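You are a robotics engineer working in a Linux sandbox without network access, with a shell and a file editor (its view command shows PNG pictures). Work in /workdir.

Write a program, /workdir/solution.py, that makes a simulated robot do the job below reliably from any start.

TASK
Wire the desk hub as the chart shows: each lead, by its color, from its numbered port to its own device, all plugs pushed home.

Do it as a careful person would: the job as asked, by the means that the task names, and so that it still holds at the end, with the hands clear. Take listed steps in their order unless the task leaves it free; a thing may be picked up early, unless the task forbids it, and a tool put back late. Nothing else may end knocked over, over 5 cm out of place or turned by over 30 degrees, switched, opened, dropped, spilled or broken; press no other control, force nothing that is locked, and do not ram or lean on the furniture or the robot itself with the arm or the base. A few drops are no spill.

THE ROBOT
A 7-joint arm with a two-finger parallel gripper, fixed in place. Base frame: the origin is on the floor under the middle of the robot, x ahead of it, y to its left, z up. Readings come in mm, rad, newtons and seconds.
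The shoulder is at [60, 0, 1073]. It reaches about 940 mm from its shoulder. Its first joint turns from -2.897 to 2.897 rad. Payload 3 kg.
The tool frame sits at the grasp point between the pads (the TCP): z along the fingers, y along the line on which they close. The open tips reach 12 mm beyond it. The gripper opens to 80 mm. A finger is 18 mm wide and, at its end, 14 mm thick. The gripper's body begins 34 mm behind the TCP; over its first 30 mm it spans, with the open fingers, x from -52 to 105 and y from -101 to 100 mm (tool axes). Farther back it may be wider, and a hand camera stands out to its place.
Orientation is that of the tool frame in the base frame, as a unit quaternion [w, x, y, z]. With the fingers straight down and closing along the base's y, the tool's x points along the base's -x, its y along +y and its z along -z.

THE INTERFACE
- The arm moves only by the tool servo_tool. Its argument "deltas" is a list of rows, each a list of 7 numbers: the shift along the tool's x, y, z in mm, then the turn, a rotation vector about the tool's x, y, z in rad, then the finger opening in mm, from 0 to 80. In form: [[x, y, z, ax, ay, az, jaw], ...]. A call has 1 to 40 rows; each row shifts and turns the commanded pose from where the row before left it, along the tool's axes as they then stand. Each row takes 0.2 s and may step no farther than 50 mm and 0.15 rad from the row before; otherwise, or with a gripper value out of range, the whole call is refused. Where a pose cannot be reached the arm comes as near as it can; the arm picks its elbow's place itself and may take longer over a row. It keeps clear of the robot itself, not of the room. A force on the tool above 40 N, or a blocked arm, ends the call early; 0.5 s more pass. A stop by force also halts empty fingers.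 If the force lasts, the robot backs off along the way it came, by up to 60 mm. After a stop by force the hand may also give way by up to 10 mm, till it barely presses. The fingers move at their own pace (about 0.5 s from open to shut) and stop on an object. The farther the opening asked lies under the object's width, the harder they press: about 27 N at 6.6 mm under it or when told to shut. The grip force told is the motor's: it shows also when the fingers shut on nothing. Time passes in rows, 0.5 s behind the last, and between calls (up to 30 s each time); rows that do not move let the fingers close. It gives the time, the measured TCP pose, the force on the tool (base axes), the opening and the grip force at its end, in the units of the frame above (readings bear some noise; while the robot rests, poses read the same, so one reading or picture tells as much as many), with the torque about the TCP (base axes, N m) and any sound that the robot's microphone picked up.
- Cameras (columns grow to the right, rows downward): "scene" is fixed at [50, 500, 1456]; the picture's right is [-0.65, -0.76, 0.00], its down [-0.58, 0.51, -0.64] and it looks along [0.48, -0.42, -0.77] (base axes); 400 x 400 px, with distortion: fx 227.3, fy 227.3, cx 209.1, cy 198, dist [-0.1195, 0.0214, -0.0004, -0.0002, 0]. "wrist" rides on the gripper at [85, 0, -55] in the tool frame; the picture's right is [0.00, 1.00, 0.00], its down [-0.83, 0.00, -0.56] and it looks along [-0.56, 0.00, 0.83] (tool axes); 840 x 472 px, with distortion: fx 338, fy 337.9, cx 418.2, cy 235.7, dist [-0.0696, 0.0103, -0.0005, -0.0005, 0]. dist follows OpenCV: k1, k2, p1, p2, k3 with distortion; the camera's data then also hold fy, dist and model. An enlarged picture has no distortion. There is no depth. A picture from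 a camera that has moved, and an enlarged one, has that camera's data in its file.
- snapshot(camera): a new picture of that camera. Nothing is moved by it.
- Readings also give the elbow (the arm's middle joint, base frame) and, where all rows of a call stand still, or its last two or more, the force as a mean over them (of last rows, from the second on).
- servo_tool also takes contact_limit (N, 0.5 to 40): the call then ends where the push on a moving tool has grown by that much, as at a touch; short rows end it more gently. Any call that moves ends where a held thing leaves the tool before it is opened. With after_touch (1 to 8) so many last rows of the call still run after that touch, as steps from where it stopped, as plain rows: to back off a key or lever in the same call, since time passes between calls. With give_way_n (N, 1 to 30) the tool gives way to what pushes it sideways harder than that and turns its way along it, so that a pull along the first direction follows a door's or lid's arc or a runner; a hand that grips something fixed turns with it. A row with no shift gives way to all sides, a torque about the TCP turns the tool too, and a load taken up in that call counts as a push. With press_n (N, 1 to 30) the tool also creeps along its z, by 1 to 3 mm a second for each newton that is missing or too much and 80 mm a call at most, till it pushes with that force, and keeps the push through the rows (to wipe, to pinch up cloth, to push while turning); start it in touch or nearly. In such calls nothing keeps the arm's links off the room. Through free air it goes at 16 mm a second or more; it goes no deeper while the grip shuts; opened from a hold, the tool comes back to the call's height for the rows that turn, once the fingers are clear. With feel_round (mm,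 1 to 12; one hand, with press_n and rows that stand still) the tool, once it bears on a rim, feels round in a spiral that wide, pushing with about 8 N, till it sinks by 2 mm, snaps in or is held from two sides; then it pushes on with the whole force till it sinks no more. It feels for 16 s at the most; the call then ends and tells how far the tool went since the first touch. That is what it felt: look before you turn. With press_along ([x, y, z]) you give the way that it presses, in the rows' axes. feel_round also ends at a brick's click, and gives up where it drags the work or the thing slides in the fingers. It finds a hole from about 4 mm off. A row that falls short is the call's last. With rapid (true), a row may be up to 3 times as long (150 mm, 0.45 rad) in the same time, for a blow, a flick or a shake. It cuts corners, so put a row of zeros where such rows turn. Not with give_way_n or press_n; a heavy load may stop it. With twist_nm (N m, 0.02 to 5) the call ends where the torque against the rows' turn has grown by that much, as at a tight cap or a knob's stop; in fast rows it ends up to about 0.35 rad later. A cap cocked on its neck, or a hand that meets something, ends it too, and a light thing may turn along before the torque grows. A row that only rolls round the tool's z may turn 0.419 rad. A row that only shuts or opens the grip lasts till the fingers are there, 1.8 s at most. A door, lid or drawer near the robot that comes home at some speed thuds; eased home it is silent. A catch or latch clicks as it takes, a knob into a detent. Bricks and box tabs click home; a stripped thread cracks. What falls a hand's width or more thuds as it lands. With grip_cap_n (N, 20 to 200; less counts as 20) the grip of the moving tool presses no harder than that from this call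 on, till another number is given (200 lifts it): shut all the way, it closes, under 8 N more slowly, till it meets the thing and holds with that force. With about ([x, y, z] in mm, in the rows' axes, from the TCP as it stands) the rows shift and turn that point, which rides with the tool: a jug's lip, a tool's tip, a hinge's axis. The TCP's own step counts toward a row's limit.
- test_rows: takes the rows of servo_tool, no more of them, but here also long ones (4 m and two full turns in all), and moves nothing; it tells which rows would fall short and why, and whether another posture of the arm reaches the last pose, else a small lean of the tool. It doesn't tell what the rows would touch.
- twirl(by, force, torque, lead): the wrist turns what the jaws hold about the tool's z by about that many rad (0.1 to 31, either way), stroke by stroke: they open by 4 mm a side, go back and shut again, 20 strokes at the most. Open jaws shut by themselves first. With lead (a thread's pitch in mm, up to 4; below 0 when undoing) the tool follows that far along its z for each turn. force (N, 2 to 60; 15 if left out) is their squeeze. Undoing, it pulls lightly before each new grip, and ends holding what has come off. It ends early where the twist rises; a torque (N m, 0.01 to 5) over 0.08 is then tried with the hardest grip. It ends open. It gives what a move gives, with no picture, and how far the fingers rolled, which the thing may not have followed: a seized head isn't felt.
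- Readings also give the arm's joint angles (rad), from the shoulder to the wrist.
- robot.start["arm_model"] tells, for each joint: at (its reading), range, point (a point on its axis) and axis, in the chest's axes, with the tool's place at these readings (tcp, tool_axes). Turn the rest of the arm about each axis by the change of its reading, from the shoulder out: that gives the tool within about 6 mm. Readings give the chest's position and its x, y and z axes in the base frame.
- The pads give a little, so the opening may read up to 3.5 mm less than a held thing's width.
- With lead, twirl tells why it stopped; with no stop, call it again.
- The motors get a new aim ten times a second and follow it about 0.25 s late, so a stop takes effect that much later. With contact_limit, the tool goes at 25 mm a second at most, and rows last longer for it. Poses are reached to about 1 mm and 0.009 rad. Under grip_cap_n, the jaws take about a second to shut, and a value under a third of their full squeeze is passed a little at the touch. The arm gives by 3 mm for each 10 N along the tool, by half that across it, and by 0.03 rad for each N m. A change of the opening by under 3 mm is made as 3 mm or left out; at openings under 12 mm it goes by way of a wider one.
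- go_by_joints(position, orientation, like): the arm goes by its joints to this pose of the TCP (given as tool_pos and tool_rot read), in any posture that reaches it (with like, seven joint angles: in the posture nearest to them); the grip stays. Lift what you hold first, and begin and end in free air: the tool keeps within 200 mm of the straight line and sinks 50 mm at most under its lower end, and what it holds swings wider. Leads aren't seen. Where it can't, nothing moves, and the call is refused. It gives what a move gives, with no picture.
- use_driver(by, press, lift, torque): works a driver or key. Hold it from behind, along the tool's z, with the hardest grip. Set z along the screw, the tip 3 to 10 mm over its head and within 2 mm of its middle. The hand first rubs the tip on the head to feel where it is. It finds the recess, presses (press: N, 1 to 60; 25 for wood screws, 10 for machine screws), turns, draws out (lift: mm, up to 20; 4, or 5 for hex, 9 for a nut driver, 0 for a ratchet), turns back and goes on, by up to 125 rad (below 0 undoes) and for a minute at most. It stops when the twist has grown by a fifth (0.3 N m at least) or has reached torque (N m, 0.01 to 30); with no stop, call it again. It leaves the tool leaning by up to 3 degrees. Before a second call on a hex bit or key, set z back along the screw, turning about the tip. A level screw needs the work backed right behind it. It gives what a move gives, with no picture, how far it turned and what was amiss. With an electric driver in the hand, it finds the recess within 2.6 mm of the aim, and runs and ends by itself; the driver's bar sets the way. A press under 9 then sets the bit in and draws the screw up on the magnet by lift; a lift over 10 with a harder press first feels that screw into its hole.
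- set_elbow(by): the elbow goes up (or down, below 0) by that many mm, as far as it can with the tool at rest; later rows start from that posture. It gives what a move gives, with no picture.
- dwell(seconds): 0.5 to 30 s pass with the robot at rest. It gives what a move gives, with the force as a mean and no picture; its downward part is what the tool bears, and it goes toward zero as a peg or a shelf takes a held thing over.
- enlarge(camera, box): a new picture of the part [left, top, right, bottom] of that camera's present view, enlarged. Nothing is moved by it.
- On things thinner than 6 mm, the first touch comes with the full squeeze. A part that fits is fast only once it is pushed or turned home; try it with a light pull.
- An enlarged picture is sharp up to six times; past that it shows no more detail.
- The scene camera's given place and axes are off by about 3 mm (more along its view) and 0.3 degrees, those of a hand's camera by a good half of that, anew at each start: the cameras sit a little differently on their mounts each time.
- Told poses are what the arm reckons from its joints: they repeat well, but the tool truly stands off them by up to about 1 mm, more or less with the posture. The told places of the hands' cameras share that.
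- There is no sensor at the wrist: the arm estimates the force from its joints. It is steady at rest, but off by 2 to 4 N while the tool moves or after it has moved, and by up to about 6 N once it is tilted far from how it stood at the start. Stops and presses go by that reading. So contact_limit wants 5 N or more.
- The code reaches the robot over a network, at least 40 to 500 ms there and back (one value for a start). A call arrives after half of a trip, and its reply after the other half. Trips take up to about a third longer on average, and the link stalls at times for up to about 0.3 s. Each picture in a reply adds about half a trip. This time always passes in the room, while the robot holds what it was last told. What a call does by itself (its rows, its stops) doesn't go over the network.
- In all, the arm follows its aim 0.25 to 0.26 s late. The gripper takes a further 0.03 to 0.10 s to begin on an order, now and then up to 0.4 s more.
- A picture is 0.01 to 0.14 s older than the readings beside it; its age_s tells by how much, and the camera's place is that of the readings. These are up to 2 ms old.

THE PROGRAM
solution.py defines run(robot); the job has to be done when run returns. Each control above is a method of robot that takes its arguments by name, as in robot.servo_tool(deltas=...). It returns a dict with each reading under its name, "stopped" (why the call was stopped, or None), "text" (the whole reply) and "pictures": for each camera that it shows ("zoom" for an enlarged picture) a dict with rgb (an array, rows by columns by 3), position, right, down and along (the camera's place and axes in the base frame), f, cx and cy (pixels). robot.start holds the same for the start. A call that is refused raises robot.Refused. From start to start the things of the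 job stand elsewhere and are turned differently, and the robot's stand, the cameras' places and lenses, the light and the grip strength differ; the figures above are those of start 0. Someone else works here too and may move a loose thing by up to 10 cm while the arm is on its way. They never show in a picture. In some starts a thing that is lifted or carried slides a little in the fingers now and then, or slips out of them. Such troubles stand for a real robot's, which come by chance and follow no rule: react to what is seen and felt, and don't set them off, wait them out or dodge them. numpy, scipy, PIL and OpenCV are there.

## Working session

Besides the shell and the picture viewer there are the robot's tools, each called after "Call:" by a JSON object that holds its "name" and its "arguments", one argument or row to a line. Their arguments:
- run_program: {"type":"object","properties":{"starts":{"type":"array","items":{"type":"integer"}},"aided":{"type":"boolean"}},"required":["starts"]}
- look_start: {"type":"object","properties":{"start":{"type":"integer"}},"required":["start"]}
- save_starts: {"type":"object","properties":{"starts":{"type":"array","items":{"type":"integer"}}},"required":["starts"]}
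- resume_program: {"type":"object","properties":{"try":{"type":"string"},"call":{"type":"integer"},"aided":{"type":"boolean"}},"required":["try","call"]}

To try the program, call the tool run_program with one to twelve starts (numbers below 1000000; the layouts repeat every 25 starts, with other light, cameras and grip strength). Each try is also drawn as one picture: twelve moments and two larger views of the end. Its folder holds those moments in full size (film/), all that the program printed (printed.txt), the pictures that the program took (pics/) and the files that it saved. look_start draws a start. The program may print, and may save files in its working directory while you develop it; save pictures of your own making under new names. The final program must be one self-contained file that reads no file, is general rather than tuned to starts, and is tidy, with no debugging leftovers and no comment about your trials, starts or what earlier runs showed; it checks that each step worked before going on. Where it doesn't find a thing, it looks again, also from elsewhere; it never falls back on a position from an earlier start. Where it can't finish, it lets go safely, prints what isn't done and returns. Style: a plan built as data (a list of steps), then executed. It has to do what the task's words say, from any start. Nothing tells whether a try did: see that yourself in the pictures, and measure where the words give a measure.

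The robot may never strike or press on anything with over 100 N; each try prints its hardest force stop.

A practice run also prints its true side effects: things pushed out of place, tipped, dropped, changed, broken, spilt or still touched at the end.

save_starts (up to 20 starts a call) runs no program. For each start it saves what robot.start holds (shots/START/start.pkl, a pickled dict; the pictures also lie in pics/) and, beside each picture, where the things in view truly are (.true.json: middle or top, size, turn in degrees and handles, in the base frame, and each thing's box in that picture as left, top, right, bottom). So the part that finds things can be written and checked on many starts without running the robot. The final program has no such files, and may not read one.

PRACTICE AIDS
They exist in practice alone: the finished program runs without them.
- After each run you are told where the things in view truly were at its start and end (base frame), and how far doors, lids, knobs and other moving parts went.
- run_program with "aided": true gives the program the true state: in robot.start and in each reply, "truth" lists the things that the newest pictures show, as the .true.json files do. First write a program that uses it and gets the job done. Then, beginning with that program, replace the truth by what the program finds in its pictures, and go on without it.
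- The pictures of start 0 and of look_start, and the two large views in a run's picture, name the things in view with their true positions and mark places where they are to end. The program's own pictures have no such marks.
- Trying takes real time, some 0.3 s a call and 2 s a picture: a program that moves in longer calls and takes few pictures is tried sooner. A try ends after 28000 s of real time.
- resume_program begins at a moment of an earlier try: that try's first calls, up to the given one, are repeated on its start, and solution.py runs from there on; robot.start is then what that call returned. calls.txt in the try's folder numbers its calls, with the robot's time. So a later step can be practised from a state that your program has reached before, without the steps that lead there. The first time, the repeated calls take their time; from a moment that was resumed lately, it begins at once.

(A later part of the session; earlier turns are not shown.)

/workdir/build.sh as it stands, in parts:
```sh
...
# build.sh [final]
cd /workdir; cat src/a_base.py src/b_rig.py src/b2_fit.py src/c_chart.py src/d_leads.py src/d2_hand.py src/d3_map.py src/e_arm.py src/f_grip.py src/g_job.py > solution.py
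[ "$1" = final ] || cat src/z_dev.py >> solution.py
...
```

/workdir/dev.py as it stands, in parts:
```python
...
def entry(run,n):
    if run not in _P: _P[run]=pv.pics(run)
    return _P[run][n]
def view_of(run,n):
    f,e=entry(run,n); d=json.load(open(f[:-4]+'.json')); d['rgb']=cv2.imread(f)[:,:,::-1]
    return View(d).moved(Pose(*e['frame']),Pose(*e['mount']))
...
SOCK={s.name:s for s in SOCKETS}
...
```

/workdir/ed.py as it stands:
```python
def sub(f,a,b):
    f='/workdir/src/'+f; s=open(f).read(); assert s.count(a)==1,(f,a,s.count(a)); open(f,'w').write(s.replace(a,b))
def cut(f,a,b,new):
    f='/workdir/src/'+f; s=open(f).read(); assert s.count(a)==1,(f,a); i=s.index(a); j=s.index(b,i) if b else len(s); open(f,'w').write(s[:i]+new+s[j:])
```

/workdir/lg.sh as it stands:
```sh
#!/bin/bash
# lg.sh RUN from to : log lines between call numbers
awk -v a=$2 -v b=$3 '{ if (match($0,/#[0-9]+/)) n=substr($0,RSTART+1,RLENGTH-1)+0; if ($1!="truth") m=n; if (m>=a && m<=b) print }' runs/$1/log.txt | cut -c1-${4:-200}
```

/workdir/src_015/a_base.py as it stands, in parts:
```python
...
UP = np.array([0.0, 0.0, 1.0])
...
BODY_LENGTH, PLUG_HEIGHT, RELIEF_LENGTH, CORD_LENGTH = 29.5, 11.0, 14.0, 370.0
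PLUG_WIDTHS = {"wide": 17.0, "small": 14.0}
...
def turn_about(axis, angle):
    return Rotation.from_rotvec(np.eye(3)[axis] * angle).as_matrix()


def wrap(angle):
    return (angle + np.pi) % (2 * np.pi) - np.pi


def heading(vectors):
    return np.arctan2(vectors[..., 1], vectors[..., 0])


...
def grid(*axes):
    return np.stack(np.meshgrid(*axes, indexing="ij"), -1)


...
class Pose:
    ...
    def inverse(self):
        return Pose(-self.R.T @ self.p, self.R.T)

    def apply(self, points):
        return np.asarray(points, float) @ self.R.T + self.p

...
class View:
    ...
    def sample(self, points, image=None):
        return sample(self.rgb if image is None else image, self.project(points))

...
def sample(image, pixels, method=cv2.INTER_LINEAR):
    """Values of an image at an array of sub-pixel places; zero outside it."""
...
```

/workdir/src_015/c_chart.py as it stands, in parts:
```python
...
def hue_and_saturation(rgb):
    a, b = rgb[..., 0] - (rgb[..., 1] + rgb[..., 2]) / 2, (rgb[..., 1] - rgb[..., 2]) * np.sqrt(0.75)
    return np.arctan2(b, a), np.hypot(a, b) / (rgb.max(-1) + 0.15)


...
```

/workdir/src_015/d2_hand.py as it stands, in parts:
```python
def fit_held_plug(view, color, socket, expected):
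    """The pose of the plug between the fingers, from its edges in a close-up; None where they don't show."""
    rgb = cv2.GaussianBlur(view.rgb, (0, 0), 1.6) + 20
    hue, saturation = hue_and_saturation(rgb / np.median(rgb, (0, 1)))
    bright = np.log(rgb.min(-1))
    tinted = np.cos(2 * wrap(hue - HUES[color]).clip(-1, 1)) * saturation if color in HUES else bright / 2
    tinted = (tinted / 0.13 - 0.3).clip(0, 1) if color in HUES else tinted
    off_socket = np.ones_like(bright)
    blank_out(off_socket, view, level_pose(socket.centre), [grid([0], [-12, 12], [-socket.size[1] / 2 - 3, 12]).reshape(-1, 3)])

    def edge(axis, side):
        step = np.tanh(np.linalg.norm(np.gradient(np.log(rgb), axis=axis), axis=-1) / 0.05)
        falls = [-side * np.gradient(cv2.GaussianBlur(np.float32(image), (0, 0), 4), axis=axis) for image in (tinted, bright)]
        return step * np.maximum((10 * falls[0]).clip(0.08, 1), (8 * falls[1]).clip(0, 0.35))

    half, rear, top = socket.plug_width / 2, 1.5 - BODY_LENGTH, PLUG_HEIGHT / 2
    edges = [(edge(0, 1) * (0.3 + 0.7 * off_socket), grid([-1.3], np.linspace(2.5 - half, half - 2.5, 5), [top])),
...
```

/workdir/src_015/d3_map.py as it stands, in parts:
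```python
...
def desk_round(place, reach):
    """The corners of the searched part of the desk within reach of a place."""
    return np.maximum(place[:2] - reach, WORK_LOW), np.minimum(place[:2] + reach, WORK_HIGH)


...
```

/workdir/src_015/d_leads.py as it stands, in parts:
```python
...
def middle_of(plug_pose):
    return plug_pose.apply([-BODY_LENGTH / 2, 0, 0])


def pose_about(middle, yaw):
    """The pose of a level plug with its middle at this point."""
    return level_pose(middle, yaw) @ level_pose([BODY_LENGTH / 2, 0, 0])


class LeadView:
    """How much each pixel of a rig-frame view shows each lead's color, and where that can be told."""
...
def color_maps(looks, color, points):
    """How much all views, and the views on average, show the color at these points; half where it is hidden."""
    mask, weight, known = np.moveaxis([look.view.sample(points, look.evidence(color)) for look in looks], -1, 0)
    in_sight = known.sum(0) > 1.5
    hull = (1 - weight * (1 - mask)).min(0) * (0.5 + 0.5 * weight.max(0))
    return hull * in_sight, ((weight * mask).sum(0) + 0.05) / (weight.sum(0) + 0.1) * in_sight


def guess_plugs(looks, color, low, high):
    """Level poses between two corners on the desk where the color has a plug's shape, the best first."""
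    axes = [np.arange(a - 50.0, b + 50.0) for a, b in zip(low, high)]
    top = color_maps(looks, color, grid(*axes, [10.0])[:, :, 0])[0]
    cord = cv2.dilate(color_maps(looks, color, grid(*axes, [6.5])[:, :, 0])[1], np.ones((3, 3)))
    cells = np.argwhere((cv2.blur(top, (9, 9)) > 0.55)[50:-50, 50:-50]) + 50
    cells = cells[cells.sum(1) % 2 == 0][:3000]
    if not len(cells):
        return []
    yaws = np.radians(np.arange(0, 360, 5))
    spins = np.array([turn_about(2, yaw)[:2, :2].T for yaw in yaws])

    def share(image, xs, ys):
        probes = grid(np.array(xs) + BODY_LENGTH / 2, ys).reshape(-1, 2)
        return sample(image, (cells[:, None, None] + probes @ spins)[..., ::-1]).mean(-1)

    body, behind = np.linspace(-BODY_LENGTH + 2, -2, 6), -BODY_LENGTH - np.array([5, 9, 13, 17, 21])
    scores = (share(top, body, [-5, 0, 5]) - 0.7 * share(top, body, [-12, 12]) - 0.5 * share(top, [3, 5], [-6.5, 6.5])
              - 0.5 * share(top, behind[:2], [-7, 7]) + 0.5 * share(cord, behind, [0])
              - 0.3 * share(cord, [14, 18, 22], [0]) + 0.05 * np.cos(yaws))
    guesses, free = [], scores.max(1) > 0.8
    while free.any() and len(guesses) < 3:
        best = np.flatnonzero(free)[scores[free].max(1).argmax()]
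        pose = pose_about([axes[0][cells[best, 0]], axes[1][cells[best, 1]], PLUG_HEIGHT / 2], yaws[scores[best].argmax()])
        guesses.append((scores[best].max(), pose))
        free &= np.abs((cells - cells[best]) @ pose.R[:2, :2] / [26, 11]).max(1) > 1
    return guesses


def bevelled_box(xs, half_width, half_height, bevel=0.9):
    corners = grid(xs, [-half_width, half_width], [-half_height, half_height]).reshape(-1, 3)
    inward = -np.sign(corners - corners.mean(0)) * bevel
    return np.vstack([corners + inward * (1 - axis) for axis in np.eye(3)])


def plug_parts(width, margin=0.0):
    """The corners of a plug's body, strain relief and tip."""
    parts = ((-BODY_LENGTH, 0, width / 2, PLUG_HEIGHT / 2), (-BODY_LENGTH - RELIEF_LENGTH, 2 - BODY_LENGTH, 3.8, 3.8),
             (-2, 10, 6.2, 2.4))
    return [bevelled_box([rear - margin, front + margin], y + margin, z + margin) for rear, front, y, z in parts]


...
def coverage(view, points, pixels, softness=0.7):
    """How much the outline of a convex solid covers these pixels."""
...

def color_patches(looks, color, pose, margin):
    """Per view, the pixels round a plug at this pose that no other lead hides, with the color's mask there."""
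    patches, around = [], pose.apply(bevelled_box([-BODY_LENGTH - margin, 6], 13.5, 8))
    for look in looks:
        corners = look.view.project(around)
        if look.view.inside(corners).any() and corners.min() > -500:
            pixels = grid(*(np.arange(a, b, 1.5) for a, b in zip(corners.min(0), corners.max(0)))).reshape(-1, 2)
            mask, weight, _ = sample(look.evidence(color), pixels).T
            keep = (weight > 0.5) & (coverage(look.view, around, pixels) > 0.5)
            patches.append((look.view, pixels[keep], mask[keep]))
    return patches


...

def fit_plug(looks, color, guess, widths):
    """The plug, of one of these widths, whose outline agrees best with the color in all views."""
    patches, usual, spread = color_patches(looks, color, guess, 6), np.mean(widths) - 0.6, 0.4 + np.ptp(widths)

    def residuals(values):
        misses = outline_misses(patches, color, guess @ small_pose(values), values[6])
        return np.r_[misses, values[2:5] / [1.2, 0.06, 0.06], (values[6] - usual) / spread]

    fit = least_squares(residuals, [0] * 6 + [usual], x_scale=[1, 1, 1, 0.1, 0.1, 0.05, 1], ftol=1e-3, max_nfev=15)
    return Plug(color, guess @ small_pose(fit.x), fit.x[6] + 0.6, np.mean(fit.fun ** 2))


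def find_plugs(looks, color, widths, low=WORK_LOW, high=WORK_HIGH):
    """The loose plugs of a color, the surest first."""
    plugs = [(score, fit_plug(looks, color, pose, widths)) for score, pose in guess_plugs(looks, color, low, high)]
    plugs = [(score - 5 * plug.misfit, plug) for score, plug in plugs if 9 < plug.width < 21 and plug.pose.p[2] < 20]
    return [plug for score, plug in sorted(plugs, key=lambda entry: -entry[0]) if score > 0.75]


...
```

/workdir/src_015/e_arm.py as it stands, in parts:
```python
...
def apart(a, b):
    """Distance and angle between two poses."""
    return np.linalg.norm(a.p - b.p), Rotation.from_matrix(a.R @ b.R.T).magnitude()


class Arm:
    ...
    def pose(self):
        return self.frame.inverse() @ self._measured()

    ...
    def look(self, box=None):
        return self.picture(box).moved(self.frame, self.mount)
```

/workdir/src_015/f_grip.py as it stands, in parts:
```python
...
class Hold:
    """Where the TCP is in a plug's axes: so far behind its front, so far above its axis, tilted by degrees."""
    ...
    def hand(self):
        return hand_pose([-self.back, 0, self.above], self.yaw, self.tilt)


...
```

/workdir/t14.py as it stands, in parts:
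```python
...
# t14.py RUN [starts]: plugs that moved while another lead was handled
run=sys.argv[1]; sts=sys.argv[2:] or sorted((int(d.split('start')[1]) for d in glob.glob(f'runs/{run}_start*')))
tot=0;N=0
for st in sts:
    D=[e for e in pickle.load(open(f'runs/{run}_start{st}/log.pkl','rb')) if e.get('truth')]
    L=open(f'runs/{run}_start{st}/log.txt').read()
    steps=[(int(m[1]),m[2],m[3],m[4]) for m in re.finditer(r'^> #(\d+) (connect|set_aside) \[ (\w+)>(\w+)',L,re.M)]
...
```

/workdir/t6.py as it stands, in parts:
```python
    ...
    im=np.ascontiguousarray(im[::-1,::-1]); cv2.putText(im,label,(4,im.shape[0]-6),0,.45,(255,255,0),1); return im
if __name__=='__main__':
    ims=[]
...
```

View /workdir/view/a.png

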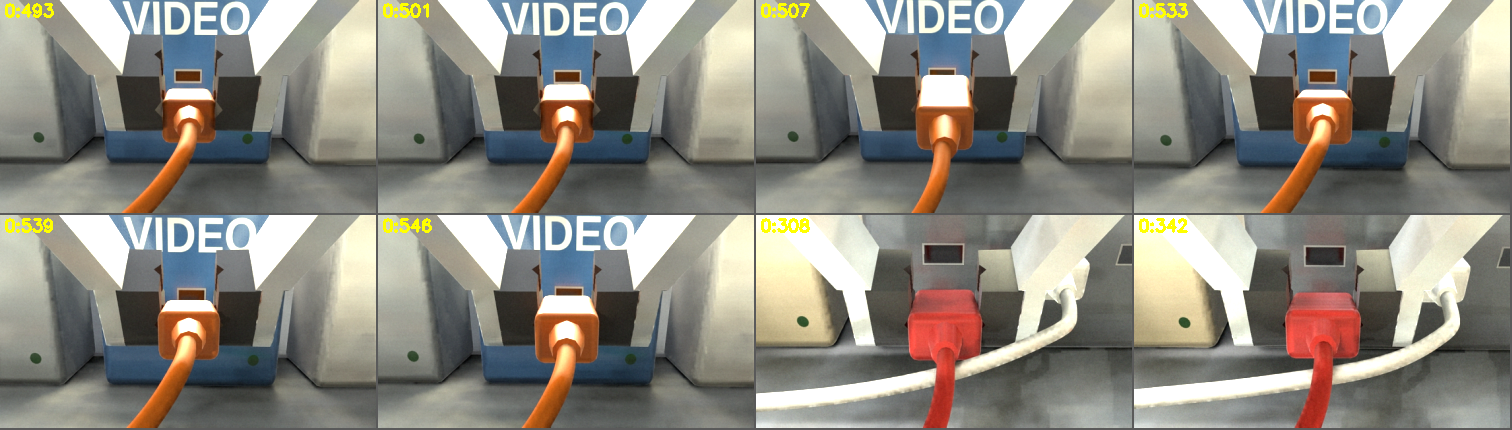

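```bash
cd /workdir; cat > t15.py <<'E'
from dev import *
import re
rows=[]
for run in sys.argv[1:]:
  for d in sorted(glob.glob(f'runs/{run}_start*')):
    r=d[5:]; L=open(d+'/log.txt').read(); D={e['n']:e for e in pickle.load(open(d+'/log.pkl','rb')) if e['kind']=='enlarge'}
    for m in re.finditer(r'#(\d+) fit_held_plug  -> (\S+).*slip \[\s*(\S+)\s+(\S+)\s+(\S+?)\s*\] pitch (\S+) edges (\S+)',L):
        n=int(m[1]); e=D[n]; c=e['ctx']; s=SOCK[c['socket']]; t=[t for t in e['truth'] or [] if t['name']==f"{c['color']} {s.end} plug"]
        nxt=re.search(r'push_home  -> (\w+)|line_up  -> None',L[m.end():]); res=nxt and (nxt[1] or 'ASKEW')
        if not t: continue
        t=t[0]; exp=Pose(*e['tool'])@Hold(*c['hold']).hand.inverse(); q=exp.inverse().apply(Pose(*e['frame']).inverse().apply(t['centre']))
        Ln=t['size'][2]; q[0]-=s.tip-Ln/2
        rows.append((r,n,c['color'],s.name,[float(m[i]) for i in (3,4,5,6,7)],q,t['tilt'],res))
F=np.array([r[4] for r in rows]); Q=np.array([r[5] for r in rows]); T=np.array([r[6] for r in rows])
print(len(rows),'truth median',np.median(Q,0),'fit median',np.median(F,0))
for r in rows:
    f,q=r[4],r[5]
    if abs(f[2]-.4)>1.2 or abs(f[3])>3.5 or abs(q[2]-np.median(Q[:,2]))>1.6 or r[6]<86 or r[7]!='True':
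        print(r[0][:3],r[0][9:],r[1],r[2][:3],r[3].replace(' ',''),'fit %.0f %.1f %.1f p%.0f e%.2f'%tuple(f),'| true %.0f %.1f %.1f'%tuple(q-np.median(Q,0)),'p',90-r[6],r[7])
E
python3 t15.py 015 014
```

```text
276 truth median [-0.   -0.05 -0.06] fit median [-0.75  0.2   0.6   0.    0.67]
015 0 275 red DRIVE fit -1 -0.2 1.2 p-4 e0.28 | true 1 0.3 0.0 p -5 True
015 0 308 red port1 fit -0 -0.0 0.3 p8 e0.75 | true 1 -0.2 1.2 p 8 ASKEW
015 0 342 red port1 fit -2 0.2 0.8 p11 e0.83 | true 1 -0.4 2.7 p 11 ASKEW
015 0 377 red port1 fit 1 0.2 2.2 p11 e0.73 | true 3 -0.4 3.7 p 11 ASKEW
015 0 412 red port1 fit 1 -0.0 2.0 p9 e0.57 | true 3 -0.3 3.4 p 9 ASKEW
015 0 493 ora VIDEO fit -0 0.2 -3.1 p6 e0.54 | true -0 -0.1 -0.2 p 0 False
015 0 501 ora VIDEO fit 0 0.1 -3.2 p6 e0.45 | true -1 -0.4 0.5 p -2 False
015 0 507 ora VIDEO fit -7 0.6 -3.7 p8 e0.50 | true -6 0.2 1.2 p -11 ASKEW
015 0 533 ora VIDEO fit -3 0.0 -1.3 p7 e0.54 | true -0 -0.1 1.1 p 2 False
015 0 539 ora VIDEO fit -6 0.2 -1.0 p7 e0.54 | true -3 0.2 1.8 p 0 False
015 0 546 ora VIDEO fit -10 0.2 -1.1 p7 e0.56 | true -7 -0.4 2.3 p -3 ASKEW
015 0 572 ora VIDEO fit -4 -0.1 0.8 p7 e0.60 | true 0 -0.4 2.3 p 6 True
015 10 328 red port1 fit -0 -0.0 1.0 p-4 e0.85 | true 2 -0.4 -0.0 p -4 True
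015 10 458 ora VIDEO fit -2 0.1 2.0 p-0 e0.63 | true 2 -0.1 1.0 p 0 True
015 10 534 whi LIGHT fit 0 0.1 -3.5 p0 e0.07 | true 1 0.1 0.5 p 0 True
015 13 248 red DRIVE fit -1 0.5 0.9 p-4 e0.28 | true 1 0.3 -0.2 p -4 True
015 13 405 gre port4 fit 2 0.3 -2.9 p-0 e0.59 | true 3 -0.0 -3.2 p 0 True
015 16 548 red port1 fit -5 -0.5 7.3 p-1 e0.69 | true -0 0.3 2.9 p -5 ASKEW
015 2 359 ora VIDEO fit -1 0.0 -0.5 p4 e0.66 | true -1 0.3 0.1 p 4 True
015 2 439 gre port4 fit 0 0.2 1.7 p-9 e0.84 | true 1 0.3 -1.0 p -8 ASKEW
015 2 465 gre port4 fit -1 0.2 5.1 p0 e0.26 | true -1 -0.0 3.8 p 0 ASKEW
014 0 52 red DRIVE fit -0 0.3 1.6 p-5 e0.23 | true 0 0.0 -0.5 p -5 True
014 0 80 red port1 fit -1 0.2 1.3 p-4 e0.87 | true 0 -0.3 -0.9 p -5 True
014 0 617 gre MIC fit 6 0.6 1.5 p-5 e0.66 | true 4 0.2 0.4 p -3 True
014 10 186 gre MIC fit 0 0.8 -1.0 p0 e0.72 | true 1 0.9 -1.0 p 0 True
014 10 557 ora port6 fit -4 0.3 1.6 p0 e0.60 | true 0 0.0 0.8 p 0 False
014 10 566 ora port6 fit -12 0.7 -4.0 p5 e0.69 | true -9 0.5 -3.0 p 6 ASKEW
014 10 617 yel CARDS fit -4 -0.1 2.0 p2 e0.25 | true 1 -0.1 0.3 p 0 True
014 11 47 red DRIVE fit -1 1.1 -1.0 p0 e0.64 | true -0 -0.0 -0.8 p 0 True
014 15 297 gre MIC fit 1 1.1 0.3 p-4 e0.67 | true 1 0.0 -1.2 p -4 True
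014 17 337 gre MIC fit -0 0.0 -0.2 p-4 e0.72 | true -0 0.0 -1.7 p -4 True
014 2 428 whi LIGHT fit 0 0.6 0.8 p-4 e0.28 | true -0 0.1 -0.0 p -4 True
014 4 72 red port1 fit 1 -0.3 0.7 p-1 e0.25 | true 1 -2.1 -0.3 p 0 False
014 4 81 red port1 fit -14 -0.2 -5.6 p3 e0.70 | true -14 -1.8 -4.6 p 4 ASKEW
014 4 717 red port1 fit -2 -0.4 5.9 p-10 e0.28 | true -0 -1.8 3.0 p -10 ASKEW
014 7 738 red DRIVE fit 0 -0.3 2.0 p5 e0.25 | true -1 -0.2 2.6 p 9 True
014 8 157 whi LIGHT fit -0 0.6 0.7 p0 e0.16 | true 1 0.6 -0.0 p 0 False
014 8 165 whi LIGHT fit -1 0.2 -1.6 p4 e0.19 | true -1 -0.0 -1.7 p 5 True
014 8 877 gre MIC fit -2 0.3 5.7 p-6 e0.26 | true 0 -0.2 3.3 p -7 ASKEW
```

```bash
cd /workdir; cat > /tmp/a.py <<'E'
from dev import *
v=view_of('015_start0',493); print(v.rgb.shape, np.median(v.rgb,(0,1)))
c=v.rgb.shape[1]//2
rgb = cv2.GaussianBlur(v.rgb, (0, 0), 1.6) + 20
hue, sat = hue_and_saturation(rgb / np.median(rgb, (0, 1)))
H=v.rgb.shape[0]
for r in range(int(H*.36),int(H*.72),10): print(r,v.rgb[r,c+25],round(np.degrees(hue[r,c+25])),round(sat[r,c+25],2))
E
PYTHONPATH=. python3 /tmp/a.py; sed -n 1,14p src/c_chart.py
```

```text
# ---------------------------------------------------------------- colors and the chart


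def hue_and_saturation(rgb):
    a, b = rgb[..., 0] - (rgb[..., 1] + rgb[..., 2]) / 2, (rgb[..., 1] - rgb[..., 2]) * np.sqrt(0.75)
    return np.arctan2(b, a), np.hypot(a, b) / (rgb.max(-1) + 0.15)


def chart_points(across, heights):
    points = grid([0.0], across, heights)[0]
    points[..., 0] = (points[..., 2] - CHART_BAR[1]) * np.tan(CHART_LEAN)
    return pointsTraceback (most recent call last):
  File "/tmp/a.py", line 1, in <module>
    from dev import *
  File "/workdir/dev.py", line 3, in <module>
    for f in sorted(glob.glob('/workdir/src/[a-g]*.py'),key=lambda f:f.replace('2_','~').replace('3_','~~')): exec(compile(open(f).read(),f,'exec'))
                                                                                                              ~~~~^^^^^^^^^^^^^^^^^^^^^^^^^^^^^^^^^^
  File "/workdir/src/a_base.py", line 8, in <module>
    import cv2
ModuleNotFoundError: No module named 'cv2'
```

```bash
cd /workdir; cp /tmp/a.py tmp_a.py; python3 tmp_a.py
```

```text
(475, 840, 3) [82. 81. 80.]
171 [71. 37. 18.] 21 0.44
181 [110.  69.  49.] 19 0.4
191 [107.  58.  29.] 22 0.47
201 [141.  79.  44.] 21 0.48
211 [140.  77.  41.] 21 0.48
221 [138.  83.  54.] 20 0.46
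231 [83. 33. 10.] 18 0.54
241 [83. 36. 15.] 18 0.51
251 [124.  72.  48.] 21 0.36
261 [253. 255. 213.] 62 0.13
271 [252. 239. 197.] 47 0.16
281 [64. 72. 91.] -139 0.2
291 [123. 115. 103.] 33 0.08
301 [49. 26.  9.] 25 0.36
311 [41. 24. 10.] 25 0.3
321 [65. 75. 82.] -155 0.12
331 [52. 77. 97.] -151 0.3
341 [52. 76. 99.] -151 0.31
```

```bash
cd /workdir; ./lg.sh 015_start16 682 712 130 | grep -v servo | head; python3 pv.py 015_start16 2 0.9 16:688 16:684 16:690 16:712 16:65 16:89 16:114 16:44
```

```text
  < #682 connect  -> True 
> #682 connect [ green>port4]
  < #688 note_plugs [[v684 v686 v688] green] -> {} 
  > #688 survey [ [-150 -320]]
  < #712 note_plugs [[v690 v692 v694 v696 v698 v700 v702 v704 v706 v708 v710 v712] red] -> {} 
  < #712 note_plugs [[v690 v692 v694 v696 v698 v700 v702 v704 v706 v708 v710 v712] orange] -> {} 
  < #712 note_plugs [[v690 v692 v694 v696 v698 v700 v702 v704 v706 v708 v710 v712] yellow] -> {} 
  < #712 note_plugs [[v690 v692 v694 v696 v698 v700 v702 v704 v706 v708 v710 v712] green] -> {} 
  < #712 note_plugs [[v690 v692 v694 v696 v698 v700 v702 v704 v706 v708 v710 v712] blue] -> {} 
  < #712 note_plugs [[v690 v692 v694 v696 v698 v700 v702 v704 v706 v708 v710 v712] white] -> {} 
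```

View /workdir/view/a.png

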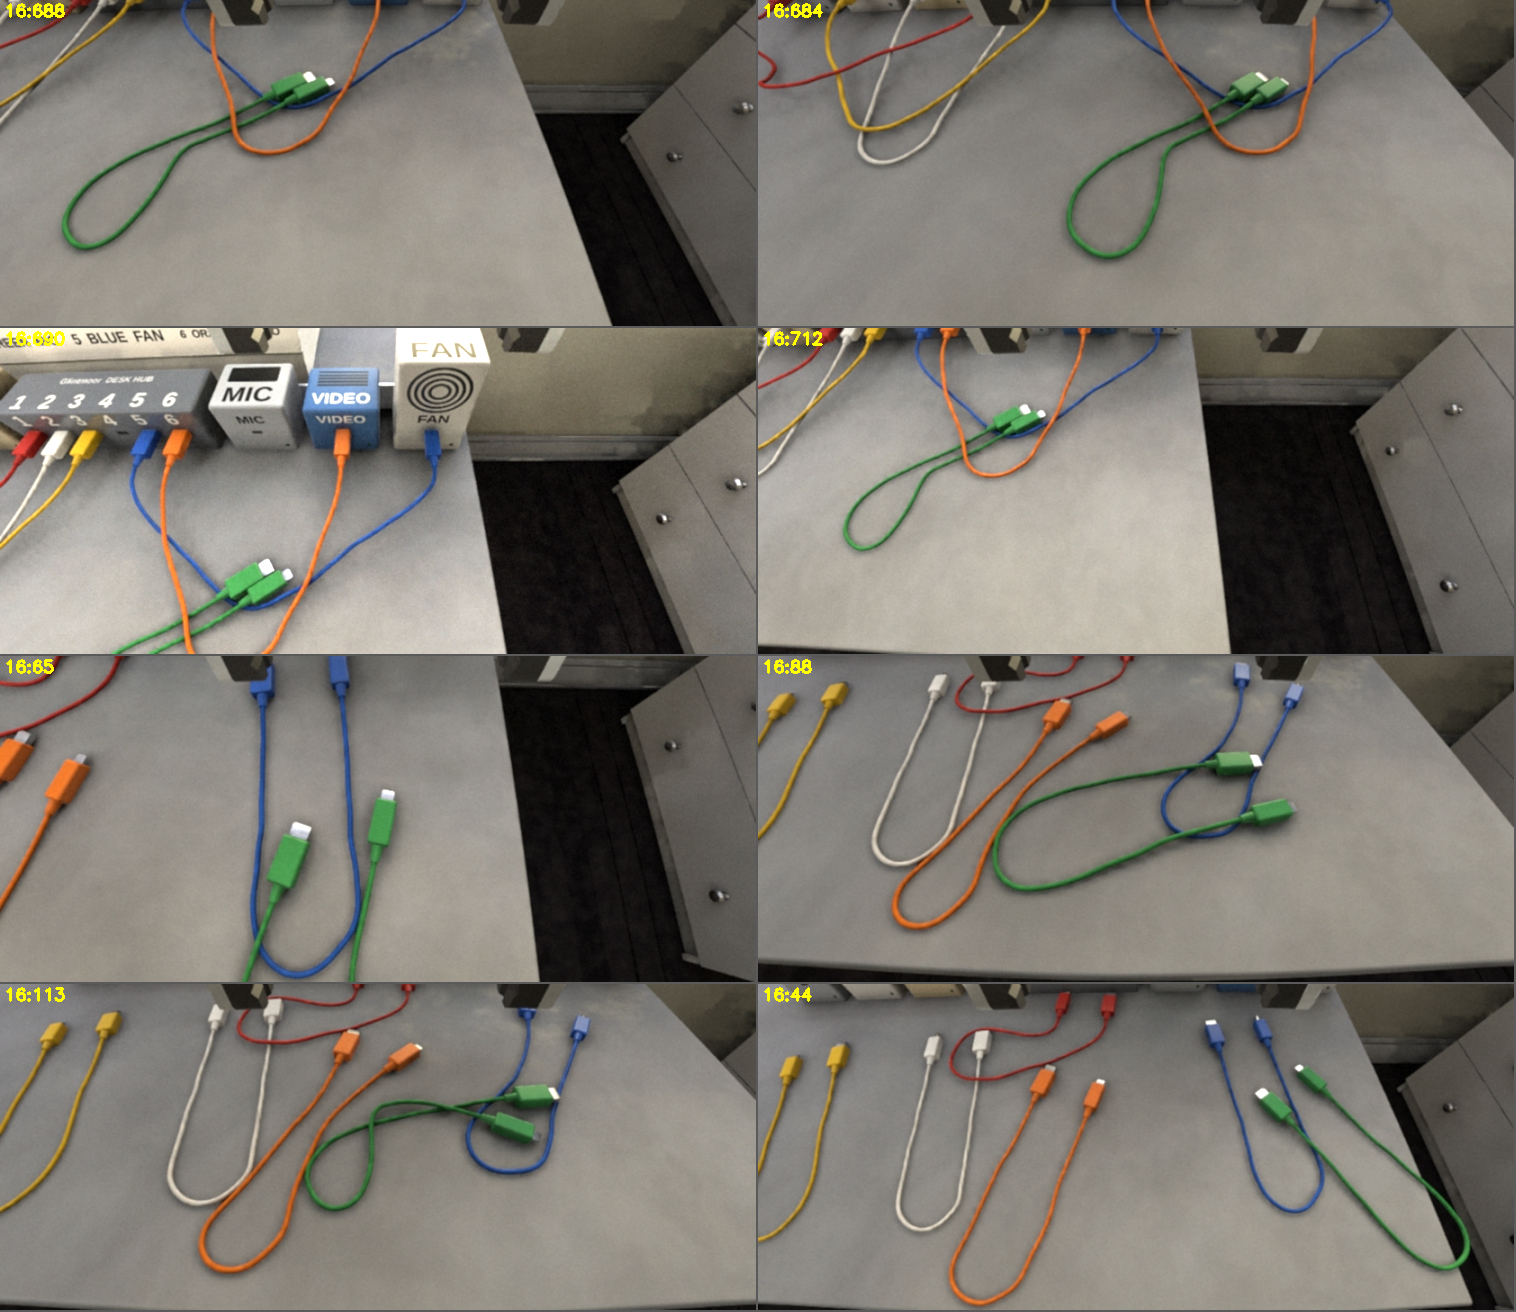

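```bash
cd /workdir; cat > t16.py <<'E'
# t16.py tag RUN.. : rerun find_plugs on logged locate triples; compare with truth
from dev import *
import re,random
from multiprocessing import Pool
def cases(runs):
    out=[]
    for run in runs:
      for d in sorted(glob.glob(f'runs/{run}_start*')):
        L=open(d+'/log.txt').read(); seen=set()
        for m in re.finditer(r'note_plugs \[\[v(\d+) v(\d+) v(\d+)\] (\w+)\] -> (.*)',L):
            hard='{}' in m[5] or any(float(x)>.015 for x in re.findall(r' m(\d\.\d+)',m[5]))
            key=(m[4],re.sub(r'\.\d+|w\S+|roll\S+|pitch\S+','',m[5]))
            if key in seen: continue
            seen.add(key); out.append((d[5:],[int(m[i]) for i in (1,2,3)],m[4],hard))
    random.seed(1); return [c for c in out if c[3] or random.random()<.1]
def one(c):
    r,ns,col,hard=c; es=[entry(r,n)[1] for n in ns]; fr=Pose(*es[0]['frame']); T={}
    for e in es:
        for t in e['truth'] or []:
            if t['name'].startswith(col) and t['name'].endswith('plug'): T[t['name'].split()[1]]=t
    T={k:(fr.inverse().apply(t['centre']),np.radians(t['yaw']+90)-fr.yaw) for k,t in T.items()}
    T={k:v for k,v in T.items() if v[0][2]<24}
    if not T: return None
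    looks=[LeadView(view_of(r,n)) for n in ns]; cam=looks[1].view.pose.p; place=np.array([cam[0]+30,cam[1],0])
    T={k:v for k,v in T.items() if np.linalg.norm(v[0][:2]-place[:2])<150}
    if not T: return None
    pl=find_plugs(looks,col,[PLUG_WIDTHS[k] for k in T],*desk_round(place,180))[:len(T)]; res=[]
    for k,(c0,yaw) in T.items():
        best=None
        for p in pl:
            q=p.pose.inverse().apply(c0)-[-16,0,0]; dy=np.degrees(wrap(2*(yaw-p.pose.yaw))/2)
            if best is None or np.linalg.norm(q[:2])<best[0]: best=(np.linalg.norm(q[:2]),abs(q[1]),abs(dy),p.width-PLUG_WIDTHS[k],p.misfit)
        res.append((r,ns[0],col,k,best))
    false=sum(all(np.linalg.norm(middle_of(p.pose)[:2]-v[0][:2])>9 for v in T.values()) for p in pl)
    return res,false
if __name__=='__main__':
    C=cases(sys.argv[2:]); R=[x for x in Pool(2).map(one,C,4) if x]; pickle.dump(R,open(f'/tmp/t16_{sys.argv[1]}.pkl','wb'))
    A=[x for r,_ in R for x in r]; good=[x for x in A if x[4] and x[4][0]<5 and x[4][1]<2.5 and x[4][2]<8]; near=[x for x in A if x[4] and x[4][0]<10]
    print(len(C),'plugs',len(A),'good',len(good),'near',len(near),'false',sum(f for _,f in R),'width ok',sum(abs(x[4][3])<1.5 for x in near))
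E
export OMP_NUM_THREADS=1; time python3 t16.py old 014 015
```

```text
110 plugs 155 good 147 near 148 false 0 width ok 137
real	0m33.439s
user	0m57.689s
sys	0m4.040s
```

```bash
cd /workdir; cat > e1.py <<'E'
from ed import *
f='src/d_leads.py'
sub(f,'''    scores = (share(top, body, [-5, 0, 5]) - 0.7 * share(top, body, [-12, 12]) - 0.5 * share(top, [3, 5], [-6.5, 6.5])
''','''    freer, fuller = np.sort([share(top, body, [y]) for y in (-12, 12)], 0)
    scores = (share(top, body, [-5, 0, 5]) - 0.6 * freer - 0.15 * fuller - 0.5 * share(top, [3, 5], [-6.5, 6.5])
''')
sub(f,'''def color_patches(looks, color, pose, margin):
    """Per view, the pixels round a plug at this pose that no other lead hides, with the color's mask there."""
''','''def color_patches(looks, color, pose, margin, neighbours=()):
    """Per view, the pixels round a plug at this pose that no other lead or plug hides, with the color's mask there."""
''')
sub(f,'''            patches.append((look.view, pixels[keep], mask[keep]))
''','''            for other in neighbours:
                keep &= coverage(look.view, other.apply(plug_parts(PLUG_WIDTHS["wide"], 1.0)[0]), pixels) < 0.5
            patches.append((look.view, pixels[keep], mask[keep]))
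''')
sub(f,'''def fit_plug(looks, color, guess, widths):''','''def fit_plug(looks, color, guess, neighbours, widths):''')
sub(f,'''color_patches(looks, color, guess, 6), np''','''color_patches(looks, color, guess, 6, neighbours), np''')
sub(f,'''    plugs = [(score, fit_plug(looks, color, pose, widths)) for score, pose in guess_plugs(looks, color, low, high)]
''','''    guesses, plugs = guess_plugs(looks, color, low, high), []
    for score, pose in guesses:
        neighbours = [other for _, other in guesses[:2] if other is not pose and apart(other, pose)[0] < 60]
        plugs.append((score, fit_plug(looks, color, pose, neighbours, widths)))
''')
f='src/d2_hand.py'
sub(f,'''    off_socket = np''','''    tinted_or_glaring = np.maximum(tinted, view.rgb.max(-1) > 245)
    off_socket = np''')
sub(f,'''        falls = [-side * np.gradient(cv2.GaussianBlur(np.float32(image), (0, 0), 4), axis=axis) for image in (tinted, bright)]
        return step * np.maximum((10 * falls[0]).clip(0.08, 1), (8 * falls[1]).clip(0, 0.35))
''','''        falls = [-side * np.gradient(cv2.GaussianBlur(np.float32(image), (0, 0), 4), axis=axis)
                 for image in (tinted, tinted_or_glaring, bright)]
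        return step * np.maximum((10 * np.maximum(*falls[:2])).clip(0.08, 1), (8 * falls[2]).clip(0, 0.35))
''')
E
python3 e1.py; export OMP_NUM_THREADS=1; python3 t16.py new 014 015; python3 - <<'E'
import pickle
for t in('old','new'):
    for r,f in pickle.load(open(f'/tmp/t16_{t}.pkl','rb')):
        for x in r:
            if not(x[4] and x[4][0]<5 and x[4][1]<2.5 and x[4][2]<8) or f: print(t,x[:4],x[4] and [round(float(v),2) for v in x[4]],f)
E
```

```text
110 plugs 155 good 147 near 148 false 0 width ok 137
old ('014_start11', 345, 'white', 'small') [9.24, 1.28, 1.24, -3.62, 0.02] 0
old ('014_start9', 576, 'green', 'wide') None 0
old ('015_start14', 411, 'blue', 'wide') None 0
old ('015_start14', 411, 'blue', 'small') None 0
old ('015_start16', 684, 'green', 'wide') None 0
old ('015_start16', 684, 'green', 'small') None 0
old ('015_start8', 469, 'white', 'wide') [25.84, 14.25, 4.41, -3.22, 0.06] 0
old ('015_start8', 475, 'white', 'wide') [25.73, 14.1, 4.04, -3.07, 0.06] 0
new ('014_start11', 345, 'white', 'small') [9.24, 1.28, 1.24, -3.62, 0.02] 0
new ('014_start9', 576, 'green', 'wide') None 0
new ('015_start14', 411, 'blue', 'wide') None 0
new ('015_start14', 411, 'blue', 'small') None 0
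new ('015_start16', 684, 'green', 'wide') None 0
new ('015_start16', 684, 'green', 'small') None 0
new ('015_start8', 469, 'white', 'wide') [25.84, 14.25, 4.41, -3.22, 0.06] 0
new ('015_start8', 475, 'white', 'wide') [25.73, 14.1, 4.04, -3.07, 0.06] 0Traceback (most recent call last):
  File "/workdir/e1.py", line 3, in <module>
    sub(f,'''    scores = (share(top, body, [-5, 0, 5]) - 0.7 * share(top, body, [-12, 12]) - 0.5 * share(top, [3, 5], [-6.5, 6.5])
    ~~~^^^^^^^^^^^^^^^^^^^^^^^^^^^^^^^^^^^^^^^^^^^^^^^^^^^^^^^^^^^^^^^^^^^^^^^^^^^^^^^^^^^^^^^^^^^^^^^^^^^^^^^^^^^^^^^^^^^^^^^^^^^^
    ''','''    freer, fuller = np.sort([share(top, body, [y]) for y in (-12, 12)], 0)
    ^^^^^^^^^^^^^^^^^^^^^^^^^^^^^^^^^^^^^^^^^^^^^^^^^^^^^^^^^^^^^^^^^^^^^^^^^^^^^^^^^
        scores = (share(top, body, [-5, 0, 5]) - 0.6 * freer - 0.15 * fuller - 0.5 * share(top, [3, 5], [-6.5, 6.5])
        ^^^^^^^^^^^^^^^^^^^^^^^^^^^^^^^^^^^^^^^^^^^^^^^^^^^^^^^^^^^^^^^^^^^^^^^^^^^^^^^^^^^^^^^^^^^^^^^^^^^^^^^^^^^^
    ''')
    ^^^^
  File "/workdir/ed.py", line 2, in sub
    f='/workdir/src/'+f; s=open(f).read(); assert s.count(a)==1,(f,a,s.count(a)); open(f,'w').write(s.replace(a,b))
                           ~~~~^^^
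FileNotFoundError: [Errno 2] No such file or directory: '/workdir/src/src/d_leads.py'
```

```bash
cd /workdir; cat ed.py; sed -i "s#f='src/#f='#" e1.py; python3 e1.py; export OMP_NUM_THREADS=1; python3 t16.py new 014 015; cat > t16b.py <<'E'
import pickle,sys
for t in sys.argv[1:]:
    for r,f in pickle.load(open(f'/tmp/t16_{t}.pkl','rb')):
        for x in r:
            if not(x[4] and x[4][0]<5 and x[4][1]<2.5 and x[4][2]<8) or f: print(t,x[:4],x[4] and [round(float(v),2) for v in x[4]],f)
E
python3 t16b.py new
```

```text
def sub(f,a,b):
    f='/workdir/src/'+f; s=open(f).read(); assert s.count(a)==1,(f,a,s.count(a)); open(f,'w').write(s.replace(a,b))
def cut(f,a,b,new):
    f='/workdir/src/'+f; s=open(f).read(); assert s.count(a)==1,(f,a); i=s.index(a); j=s.index(b,i) if b else len(s); open(f,'w').write(s[:i]+new+s[j:])
110 plugs 155 good 151 near 152 false 0 width ok 144
new ('014_start11', 345, 'white', 'small') [9.24, 1.28, 1.24, -3.62, 0.02] 0
new ('014_start9', 576, 'green', 'wide') None 0
new ('015_start16', 684, 'green', 'wide') None 0
new ('015_start16', 684, 'green', 'small') None 0
```

```bash
cd /workdir; cat > tmp_a.py <<'E'
from dev import *
import re
src=open('src/d_leads.py').read(); i=src.index('def guess_plugs'); j=src.index('def bevelled_box')
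exec(src[i:j].replace('> 0.8','> 0.3'))
for r,ns,col,pl in (('015_start16',(684,686,688),'green',(-140,-180)),('014_start9',(576,578,580),'green',None)):
    looks=[LeadView(view_of(r,n)) for n in ns]; cam=looks[1].view.pose.p; place=np.array([*(pl or (cam[0]+30,cam[1])),0.])
    print(r,[l.view.pose.p for l in looks])
    G=guess_plugs(looks,col,*desk_round(place,180))
    for s,p in G:
        f=fit_plug(looks,col,p,[o for _,o in G[:2] if o is not p],[17,14]); print(round(s,2),middle_of(p),np.degrees(p.yaw).round(),'|',middle_of(f.pose),np.degrees(f.pose.yaw).round(),round(f.width,1),round(f.misfit,3))
    for t in entry(r,ns[1])[1]['truth']:
        if t['name'].startswith(col) and 'plug' in t['name']: print(t['name'],Pose(*entry(r,ns[1])[1]['frame']).inverse().apply(t['centre']))
E
python3 tmp_a.py; python3 pv.py 014_start9 2 0.8 576 578
```

```text
015_start16 [array([-323.63,  -75.75,  204.74]), array([-238.77, -166.42,  205.07]), array([-323.96, -256.75,  204.24])]
0.98 [-138.  -174.     5.5] -55.0 | [-137.86 -177.68    5.14] -57.0 24.5 0.067
0.9 [-154.  -182.     5.5] -95.0 | [-146.42 -184.48    4.45] -89.0 19.5 0.101
0.69 [-144.  -194.     5.5] -55.0 | [-140.63 -193.71    4.19] -57.0 13.5 0.014
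green wide plug [-137.33 -173.1     5.36]
green small plug [-142.3  -192.1     5.36]
014_start9 [array([-178.28, -207.19,  204.94]), array([-109.77, -106.72,  227.79]), array([-177.92,  -26.59,  205.14])]
green wide plug [-184.52  -61.71    4.94]
green small plug [ -16.27 -165.3    35.94]
```

View /workdir/view/a.png

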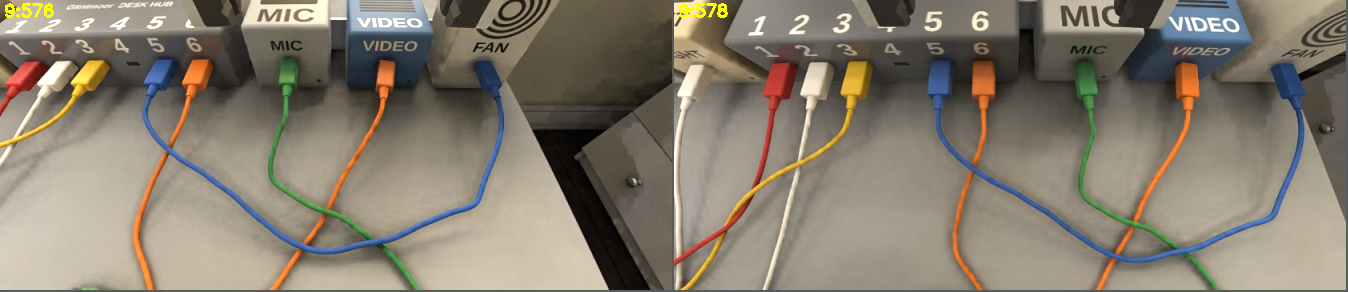

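```bash
cd /workdir; cat > e1.py <<'E'
from ed import *
f='d_leads.py'
cut(f,'def guess_plugs','def bevelled_box','''def plug_scores(top, cord, cells, yaws):
    """How well two maps of a color, at the height of plugs and of cords, show a plug at each cell and heading."""
    spins = np.array([turn_about(2, yaw)[:2, :2].T for yaw in yaws])

    def share(image, xs, ys):
        probes = grid(np.array(xs) + BODY_LENGTH / 2, ys).reshape(-1, 2)
        return sample(image, (cells[:, None, None] + probes @ spins)[..., ::-1]).mean(-1)

    body, behind = np.linspace(-BODY_LENGTH + 2, -2, 6), -BODY_LENGTH - np.array([5, 9, 13, 17, 21])
    freer, fuller = np.sort([share(top, body, [y]) for y in (-12, 12)], 0)
    return (share(top, body, [-5, 0, 5]) - 0.55 * freer - 0.2 * fuller - 0.5 * share(top, [3, 5], [-6.5, 6.5])
            - 0.5 * share(top, behind[:2], [-7, 7]) + 0.5 * share(cord, behind, [0])
            - 0.3 * share(cord, [14, 18, 22], [0]) + 0.05 * np.cos(yaws))


def guess_plugs(looks, color, low, high):
    """Level poses between two corners on the desk where the color has a plug's shape, each with its score."""
    points = grid(*(np.arange(a - 50.0, b + 50.0) for a, b in zip(low, high)), [PLUG_HEIGHT / 2])[:, :, 0]
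    top = color_maps(looks, color, points + 4.5 * UP)[0]
    cord = cv2.dilate(color_maps(looks, color, points + UP)[1], np.ones((3, 3)))
    guesses, yaws = [], np.radians(np.arange(0, 360, 5))
    for _ in range(3):
        cells = np.argwhere((cv2.blur(top, (9, 9)) > 0.55)[50:-50, 50:-50]) + 50
        cells = cells[cells.sum(1) % 2 == 0][:3000]
        scores = plug_scores(top, cord, cells, yaws) if len(cells) else np.zeros((1, 1))
        if scores.max() < 0.8:
            break
        cell, turn = np.unravel_index(scores.argmax(), scores.shape)
        middle = points[tuple(cells[cell])]
        guesses.append((scores.max(), pose_about(middle, yaws[turn])))
        top[(np.abs((points - middle) @ turn_about(2, yaws[turn])) < [20, 9.5, 1]).all(-1)] = 0
    return guesses


''')
E
python3 e1.py; export OMP_NUM_THREADS=1; python3 t16.py new 011 014 015; python3 t16b.py new; python3 t15.py 015 | head -1
```

```text
153 plugs 220 good 211 near 214 false 0 width ok 205
new ('011_start0', 626, 'green', 'small') [1.2, 1.16, 88.74, -1.35, 0.02] 0
new ('011_start2', 216, 'green', 'small') [33.0, 20.9, 19.01, 2.11, 0.03] 0
new ('011_start2', 222, 'green', 'small') [1.63, 1.38, 13.87, 0.78, 0.11] 0
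new ('011_start8', 556, 'orange', 'small') None 0
new ('011_start9', 288, 'yellow', 'small') None 0
new ('014_start11', 345, 'white', 'small') [9.24, 1.28, 1.24, -3.62, 0.02] 0
new ('014_start9', 576, 'green', 'wide') None 0
new ('015_start16', 684, 'green', 'wide') [20.1, 14.58, 0.52, -3.47, 0.01] 0
new ('015_start2', 532, 'green', 'wide') [199.82, 75.6, 58.46, -2.73, 0.01] 0
133 truth median [-0.05  0.05 -0.06] fit median [-0.8   0.2   0.7   0.    0.67]
```

```bash
cd /workdir; cat > tmp_a.py <<'E'
from dev import *
for r,ns,col,pl in (('015_start16',(684,686,688),'green',(-140,-180)),('015_start2',(532,534,536),'green',None),('011_start8',(556,558,560),'orange',None),('011_start9',(288,290,292),'yellow',None)):
    looks=[LeadView(view_of(r,n)) for n in ns]; cam=looks[1].view.pose.p; place=np.array([*(pl or (cam[0]+30,cam[1])),0.])
    print(r,place)
    G=guess_plugs(looks,col,*desk_round(place,180))
    for s,p in G:
        f=fit_plug(looks,col,p,[o for _,o in G[:2] if o is not p and apart(o,p)[0]<60],[17,14]); print(round(s,2),middle_of(p),np.degrees(p.yaw).round(),'|',middle_of(f.pose),np.degrees(f.pose.yaw).round(),round(f.width,1),round(f.misfit,3))
    for t in entry(r,ns[1])[1]['truth']:
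        if t['name'].startswith(col) and 'plug' in t['name']: print(t['name'],Pose(*entry(r,ns[1])[1]['frame']).inverse().apply(t['centre']))
E
python3 tmp_a.py
```

```text
015_start16 [-140. -180.    0.]
0.94 [-138.  -174.     5.5] -55.0 | [-140.82 -175.27    4.48] -66.0 26.0 0.054
1.13 [-144.  -192.     5.5] -55.0 | [-140.87 -193.76    4.36] -55.0 13.5 0.01
green wide plug [-137.33 -173.1     5.36]
green small plug [-142.3  -192.1     5.36]
015_start2 [-182.98 -256.91    0.  ]
1.24 [-132.  -233.     5.5] 20.0 | [-133.15 -235.41    6.3 ] 12.0 14.3 0.007
green wide plug [-298.85 -349.41    5.64]
green small plug [-135.48 -235.61    5.64]
011_start8 [-151.04 -154.49    0.  ]
1.05 [-57.04 -40.49   5.5 ] -135.0 | [-69.48 -45.23  14.95] -138.0 15.9 0.087
0.87 [-23.04 -14.49   5.5 ] 30.0 | [-31.35 -19.39  10.29] 30.0 8.3 0.251
orange wide plug [-15.66 -83.64  35.64]
orange small plug [-70.81 -44.03  16.64]
011_start9 [-114.11  260.26    0.  ]
yellow wide plug [-15.9   18.23  36.01]
yellow small plug [-55.32 238.16  75.01]
```

```bash
cd /workdir; cat > e1.py <<'E'
from ed import *
sub('d_leads.py','''            for other in neighbours:
                keep &= coverage(look.view, other.apply(plug_parts(PLUG_WIDTHS["wide"], 1.0)[0]), pixels) < 0.5
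''','''            for other, part in product(neighbours, plug_parts(PLUG_WIDTHS["wide"], 2.5)[:2]):
                keep &= coverage(look.view, other.apply(part), pixels) < 0.5
''')
E
python3 e1.py; export OMP_NUM_THREADS=1; python3 t16.py new 011 014 015; python3 t16b.py new; cat t4.py | head -30
```

```text
153 plugs 220 good 212 near 215 false 0 width ok 206
new ('011_start0', 626, 'green', 'small') [1.2, 1.16, 88.74, -1.35, 0.02] 0
new ('011_start2', 216, 'green', 'small') [33.0, 20.9, 19.01, 2.11, 0.03] 0
new ('011_start2', 222, 'green', 'small') [1.63, 1.38, 13.87, 0.78, 0.11] 0
new ('011_start8', 556, 'orange', 'small') None 0
new ('011_start9', 288, 'yellow', 'small') None 0
new ('014_start11', 345, 'white', 'small') [9.24, 1.28, 1.24, -3.62, 0.02] 0
new ('014_start9', 576, 'green', 'wide') None 0
new ('015_start2', 532, 'green', 'wide') [199.82, 75.6, 58.46, -2.73, 0.01] 0
from t3 import *
import re
res=[]
for run,n,e in Z:
    v=view_of(run,n); sock=SOCK[e['ctx']['socket']]; hold=Hold(*e['ctx']['hold']); tool=Pose(*e['tool'])
    t=time.time(); P=fit_held_plug(v,e["ctx"]["color"],sock,tool@hold.hand.inverse()); b,s=fit_held_plug.info
    m=sight_socket(v,sock,3.0)
    L=open(f'runs/{run}/log.txt').read(); seg=L[L.index(f'#{n+1} t'):]; seg=seg[:seg.index('push_home')]
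    out='feel+' if 'feel_round' in seg and 'snap' in seg else 'MISS' if 'snap' not in seg else 'ok'
    res.append((run,n,P,b,s,None if m is None else m-sock.centre,out,sock.name))
pickle.dump([(a,b,None if c is None else (c.p,c.R),*r) for a,b,c,*r in res],open('held.pkl','wb'))
ok=np.array([r[3] for r in res if r[6]=='ok']); print('t',time.time()-t,'median',np.median(ok,0)*[1,1,1,57.3],'std',ok.std(0)*[1,1,1,57.3])
print('min strengths ok',np.sort(np.array([r[4] for r in res if r[6]=='ok']),0)[[0,2,10,50]])
print('socket none',sum(r[5] is None for r in res))
for r in res:
    rel=None if r[5] is None else (r[3][1:3]-r[5][1:]+[0,-9*r[3][3]]).round(1)
    if r[6]!='ok' or r[2] is None or r[5] is None or np.abs(rel).max()>1.3 or abs(r[3][3])>.07: print(r[0][9:],r[1],r[7],r[6],(r[3]*[1,1,1,57.3]).round(1),r[4].round(2),'rel',rel)
```

```bash
cd /workdir; cat > t17.py <<'E'
from dev import *
import re
from multiprocessing import Pool
C=[]
for run in sys.argv[1:]:
  for d in sorted(glob.glob(f'runs/{run}_start*')):
    for m in re.finditer(r'#(\d+) fit_held_plug  -> (\S+).*slip \[\s*(\S+)\s+(\S+)\s+(\S+?)\s*\] pitch (\S+) edges (\S+)',open(d+'/log.txt').read()): C.append((d[5:],int(m[1]),[float(m[i]) for i in (3,4,5,6)]))
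def one(c):
    r,n,old=c; e=entry(r,n)[1]; x=e['ctx']; s=SOCK[x['socket']]; exp=Pose(*e['tool'])@Hold(*x['hold']).hand.inverse()
    fit_held_plug(view_of(r,n),x['color'],s,exp); b=fit_held_plug.info[0]*[1,1,1,57.3]
    t=[t for t in e['truth'] or [] if t['name']==f"{x['color']} {s.end} plug"][0]
    q=exp.inverse().apply(Pose(*e['frame']).inverse().apply(t['centre'])); q[0]-=s.tip-t['size'][2]/2
    if (np.abs(b-old)>[2,.5,.6,2]).any(): print(r,n,x['color'],s.name,'old',old,'new',b.round(1),'true',q.round(1),90-t['tilt'])
if __name__=='__main__': Pool(2).map(one,C,8); print(len(C))
E
export OMP_NUM_THREADS=1; time python3 t17.py 014 015
```

```text
multiprocessing.pool.RemoteTraceback: 
"""
Traceback (most recent call last):
  File "/workdir/t17.py", line 11, in one
    t=[t for t in e['truth'] or [] if t['name']==f"{x['color']} {s.end} plug"][0]
      ~~~~~~~~~~~~~~~~~~~~~~~~~~~~~~~~~~~~~~~~~~~~~~~~~~~~~~~~~~~~~~~~~~~~~~~~^^^
IndexError: list index out of range
"""

The above exception was the direct cause of the following exception:

Traceback (most recent call last):
  File "/workdir/t17.py", line 14, in <module>
    if __name__=='__main__': Pool(2).map(one,C,8); print(len(C))
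                             ~~~~~~~~~~~^^^^^^^^^
IndexError: list index out of range

real	1m33.559s
user	2m57.108s
sys	0m1.948s
```

```bash
cd /workdir; python3 - <<'E'
s=open('t17.py').read()
s=s.replace('''plug"][0]\n''','''plug"]\n    if not t: return\n    t=t[0]\n''').replace("90-t['tilt'])","90-t['tilt'],flush=True)")
open('t17.py','w').write(s)
E
export OMP_NUM_THREADS=1; python3 t17.py 014 015
```

```text
308
```

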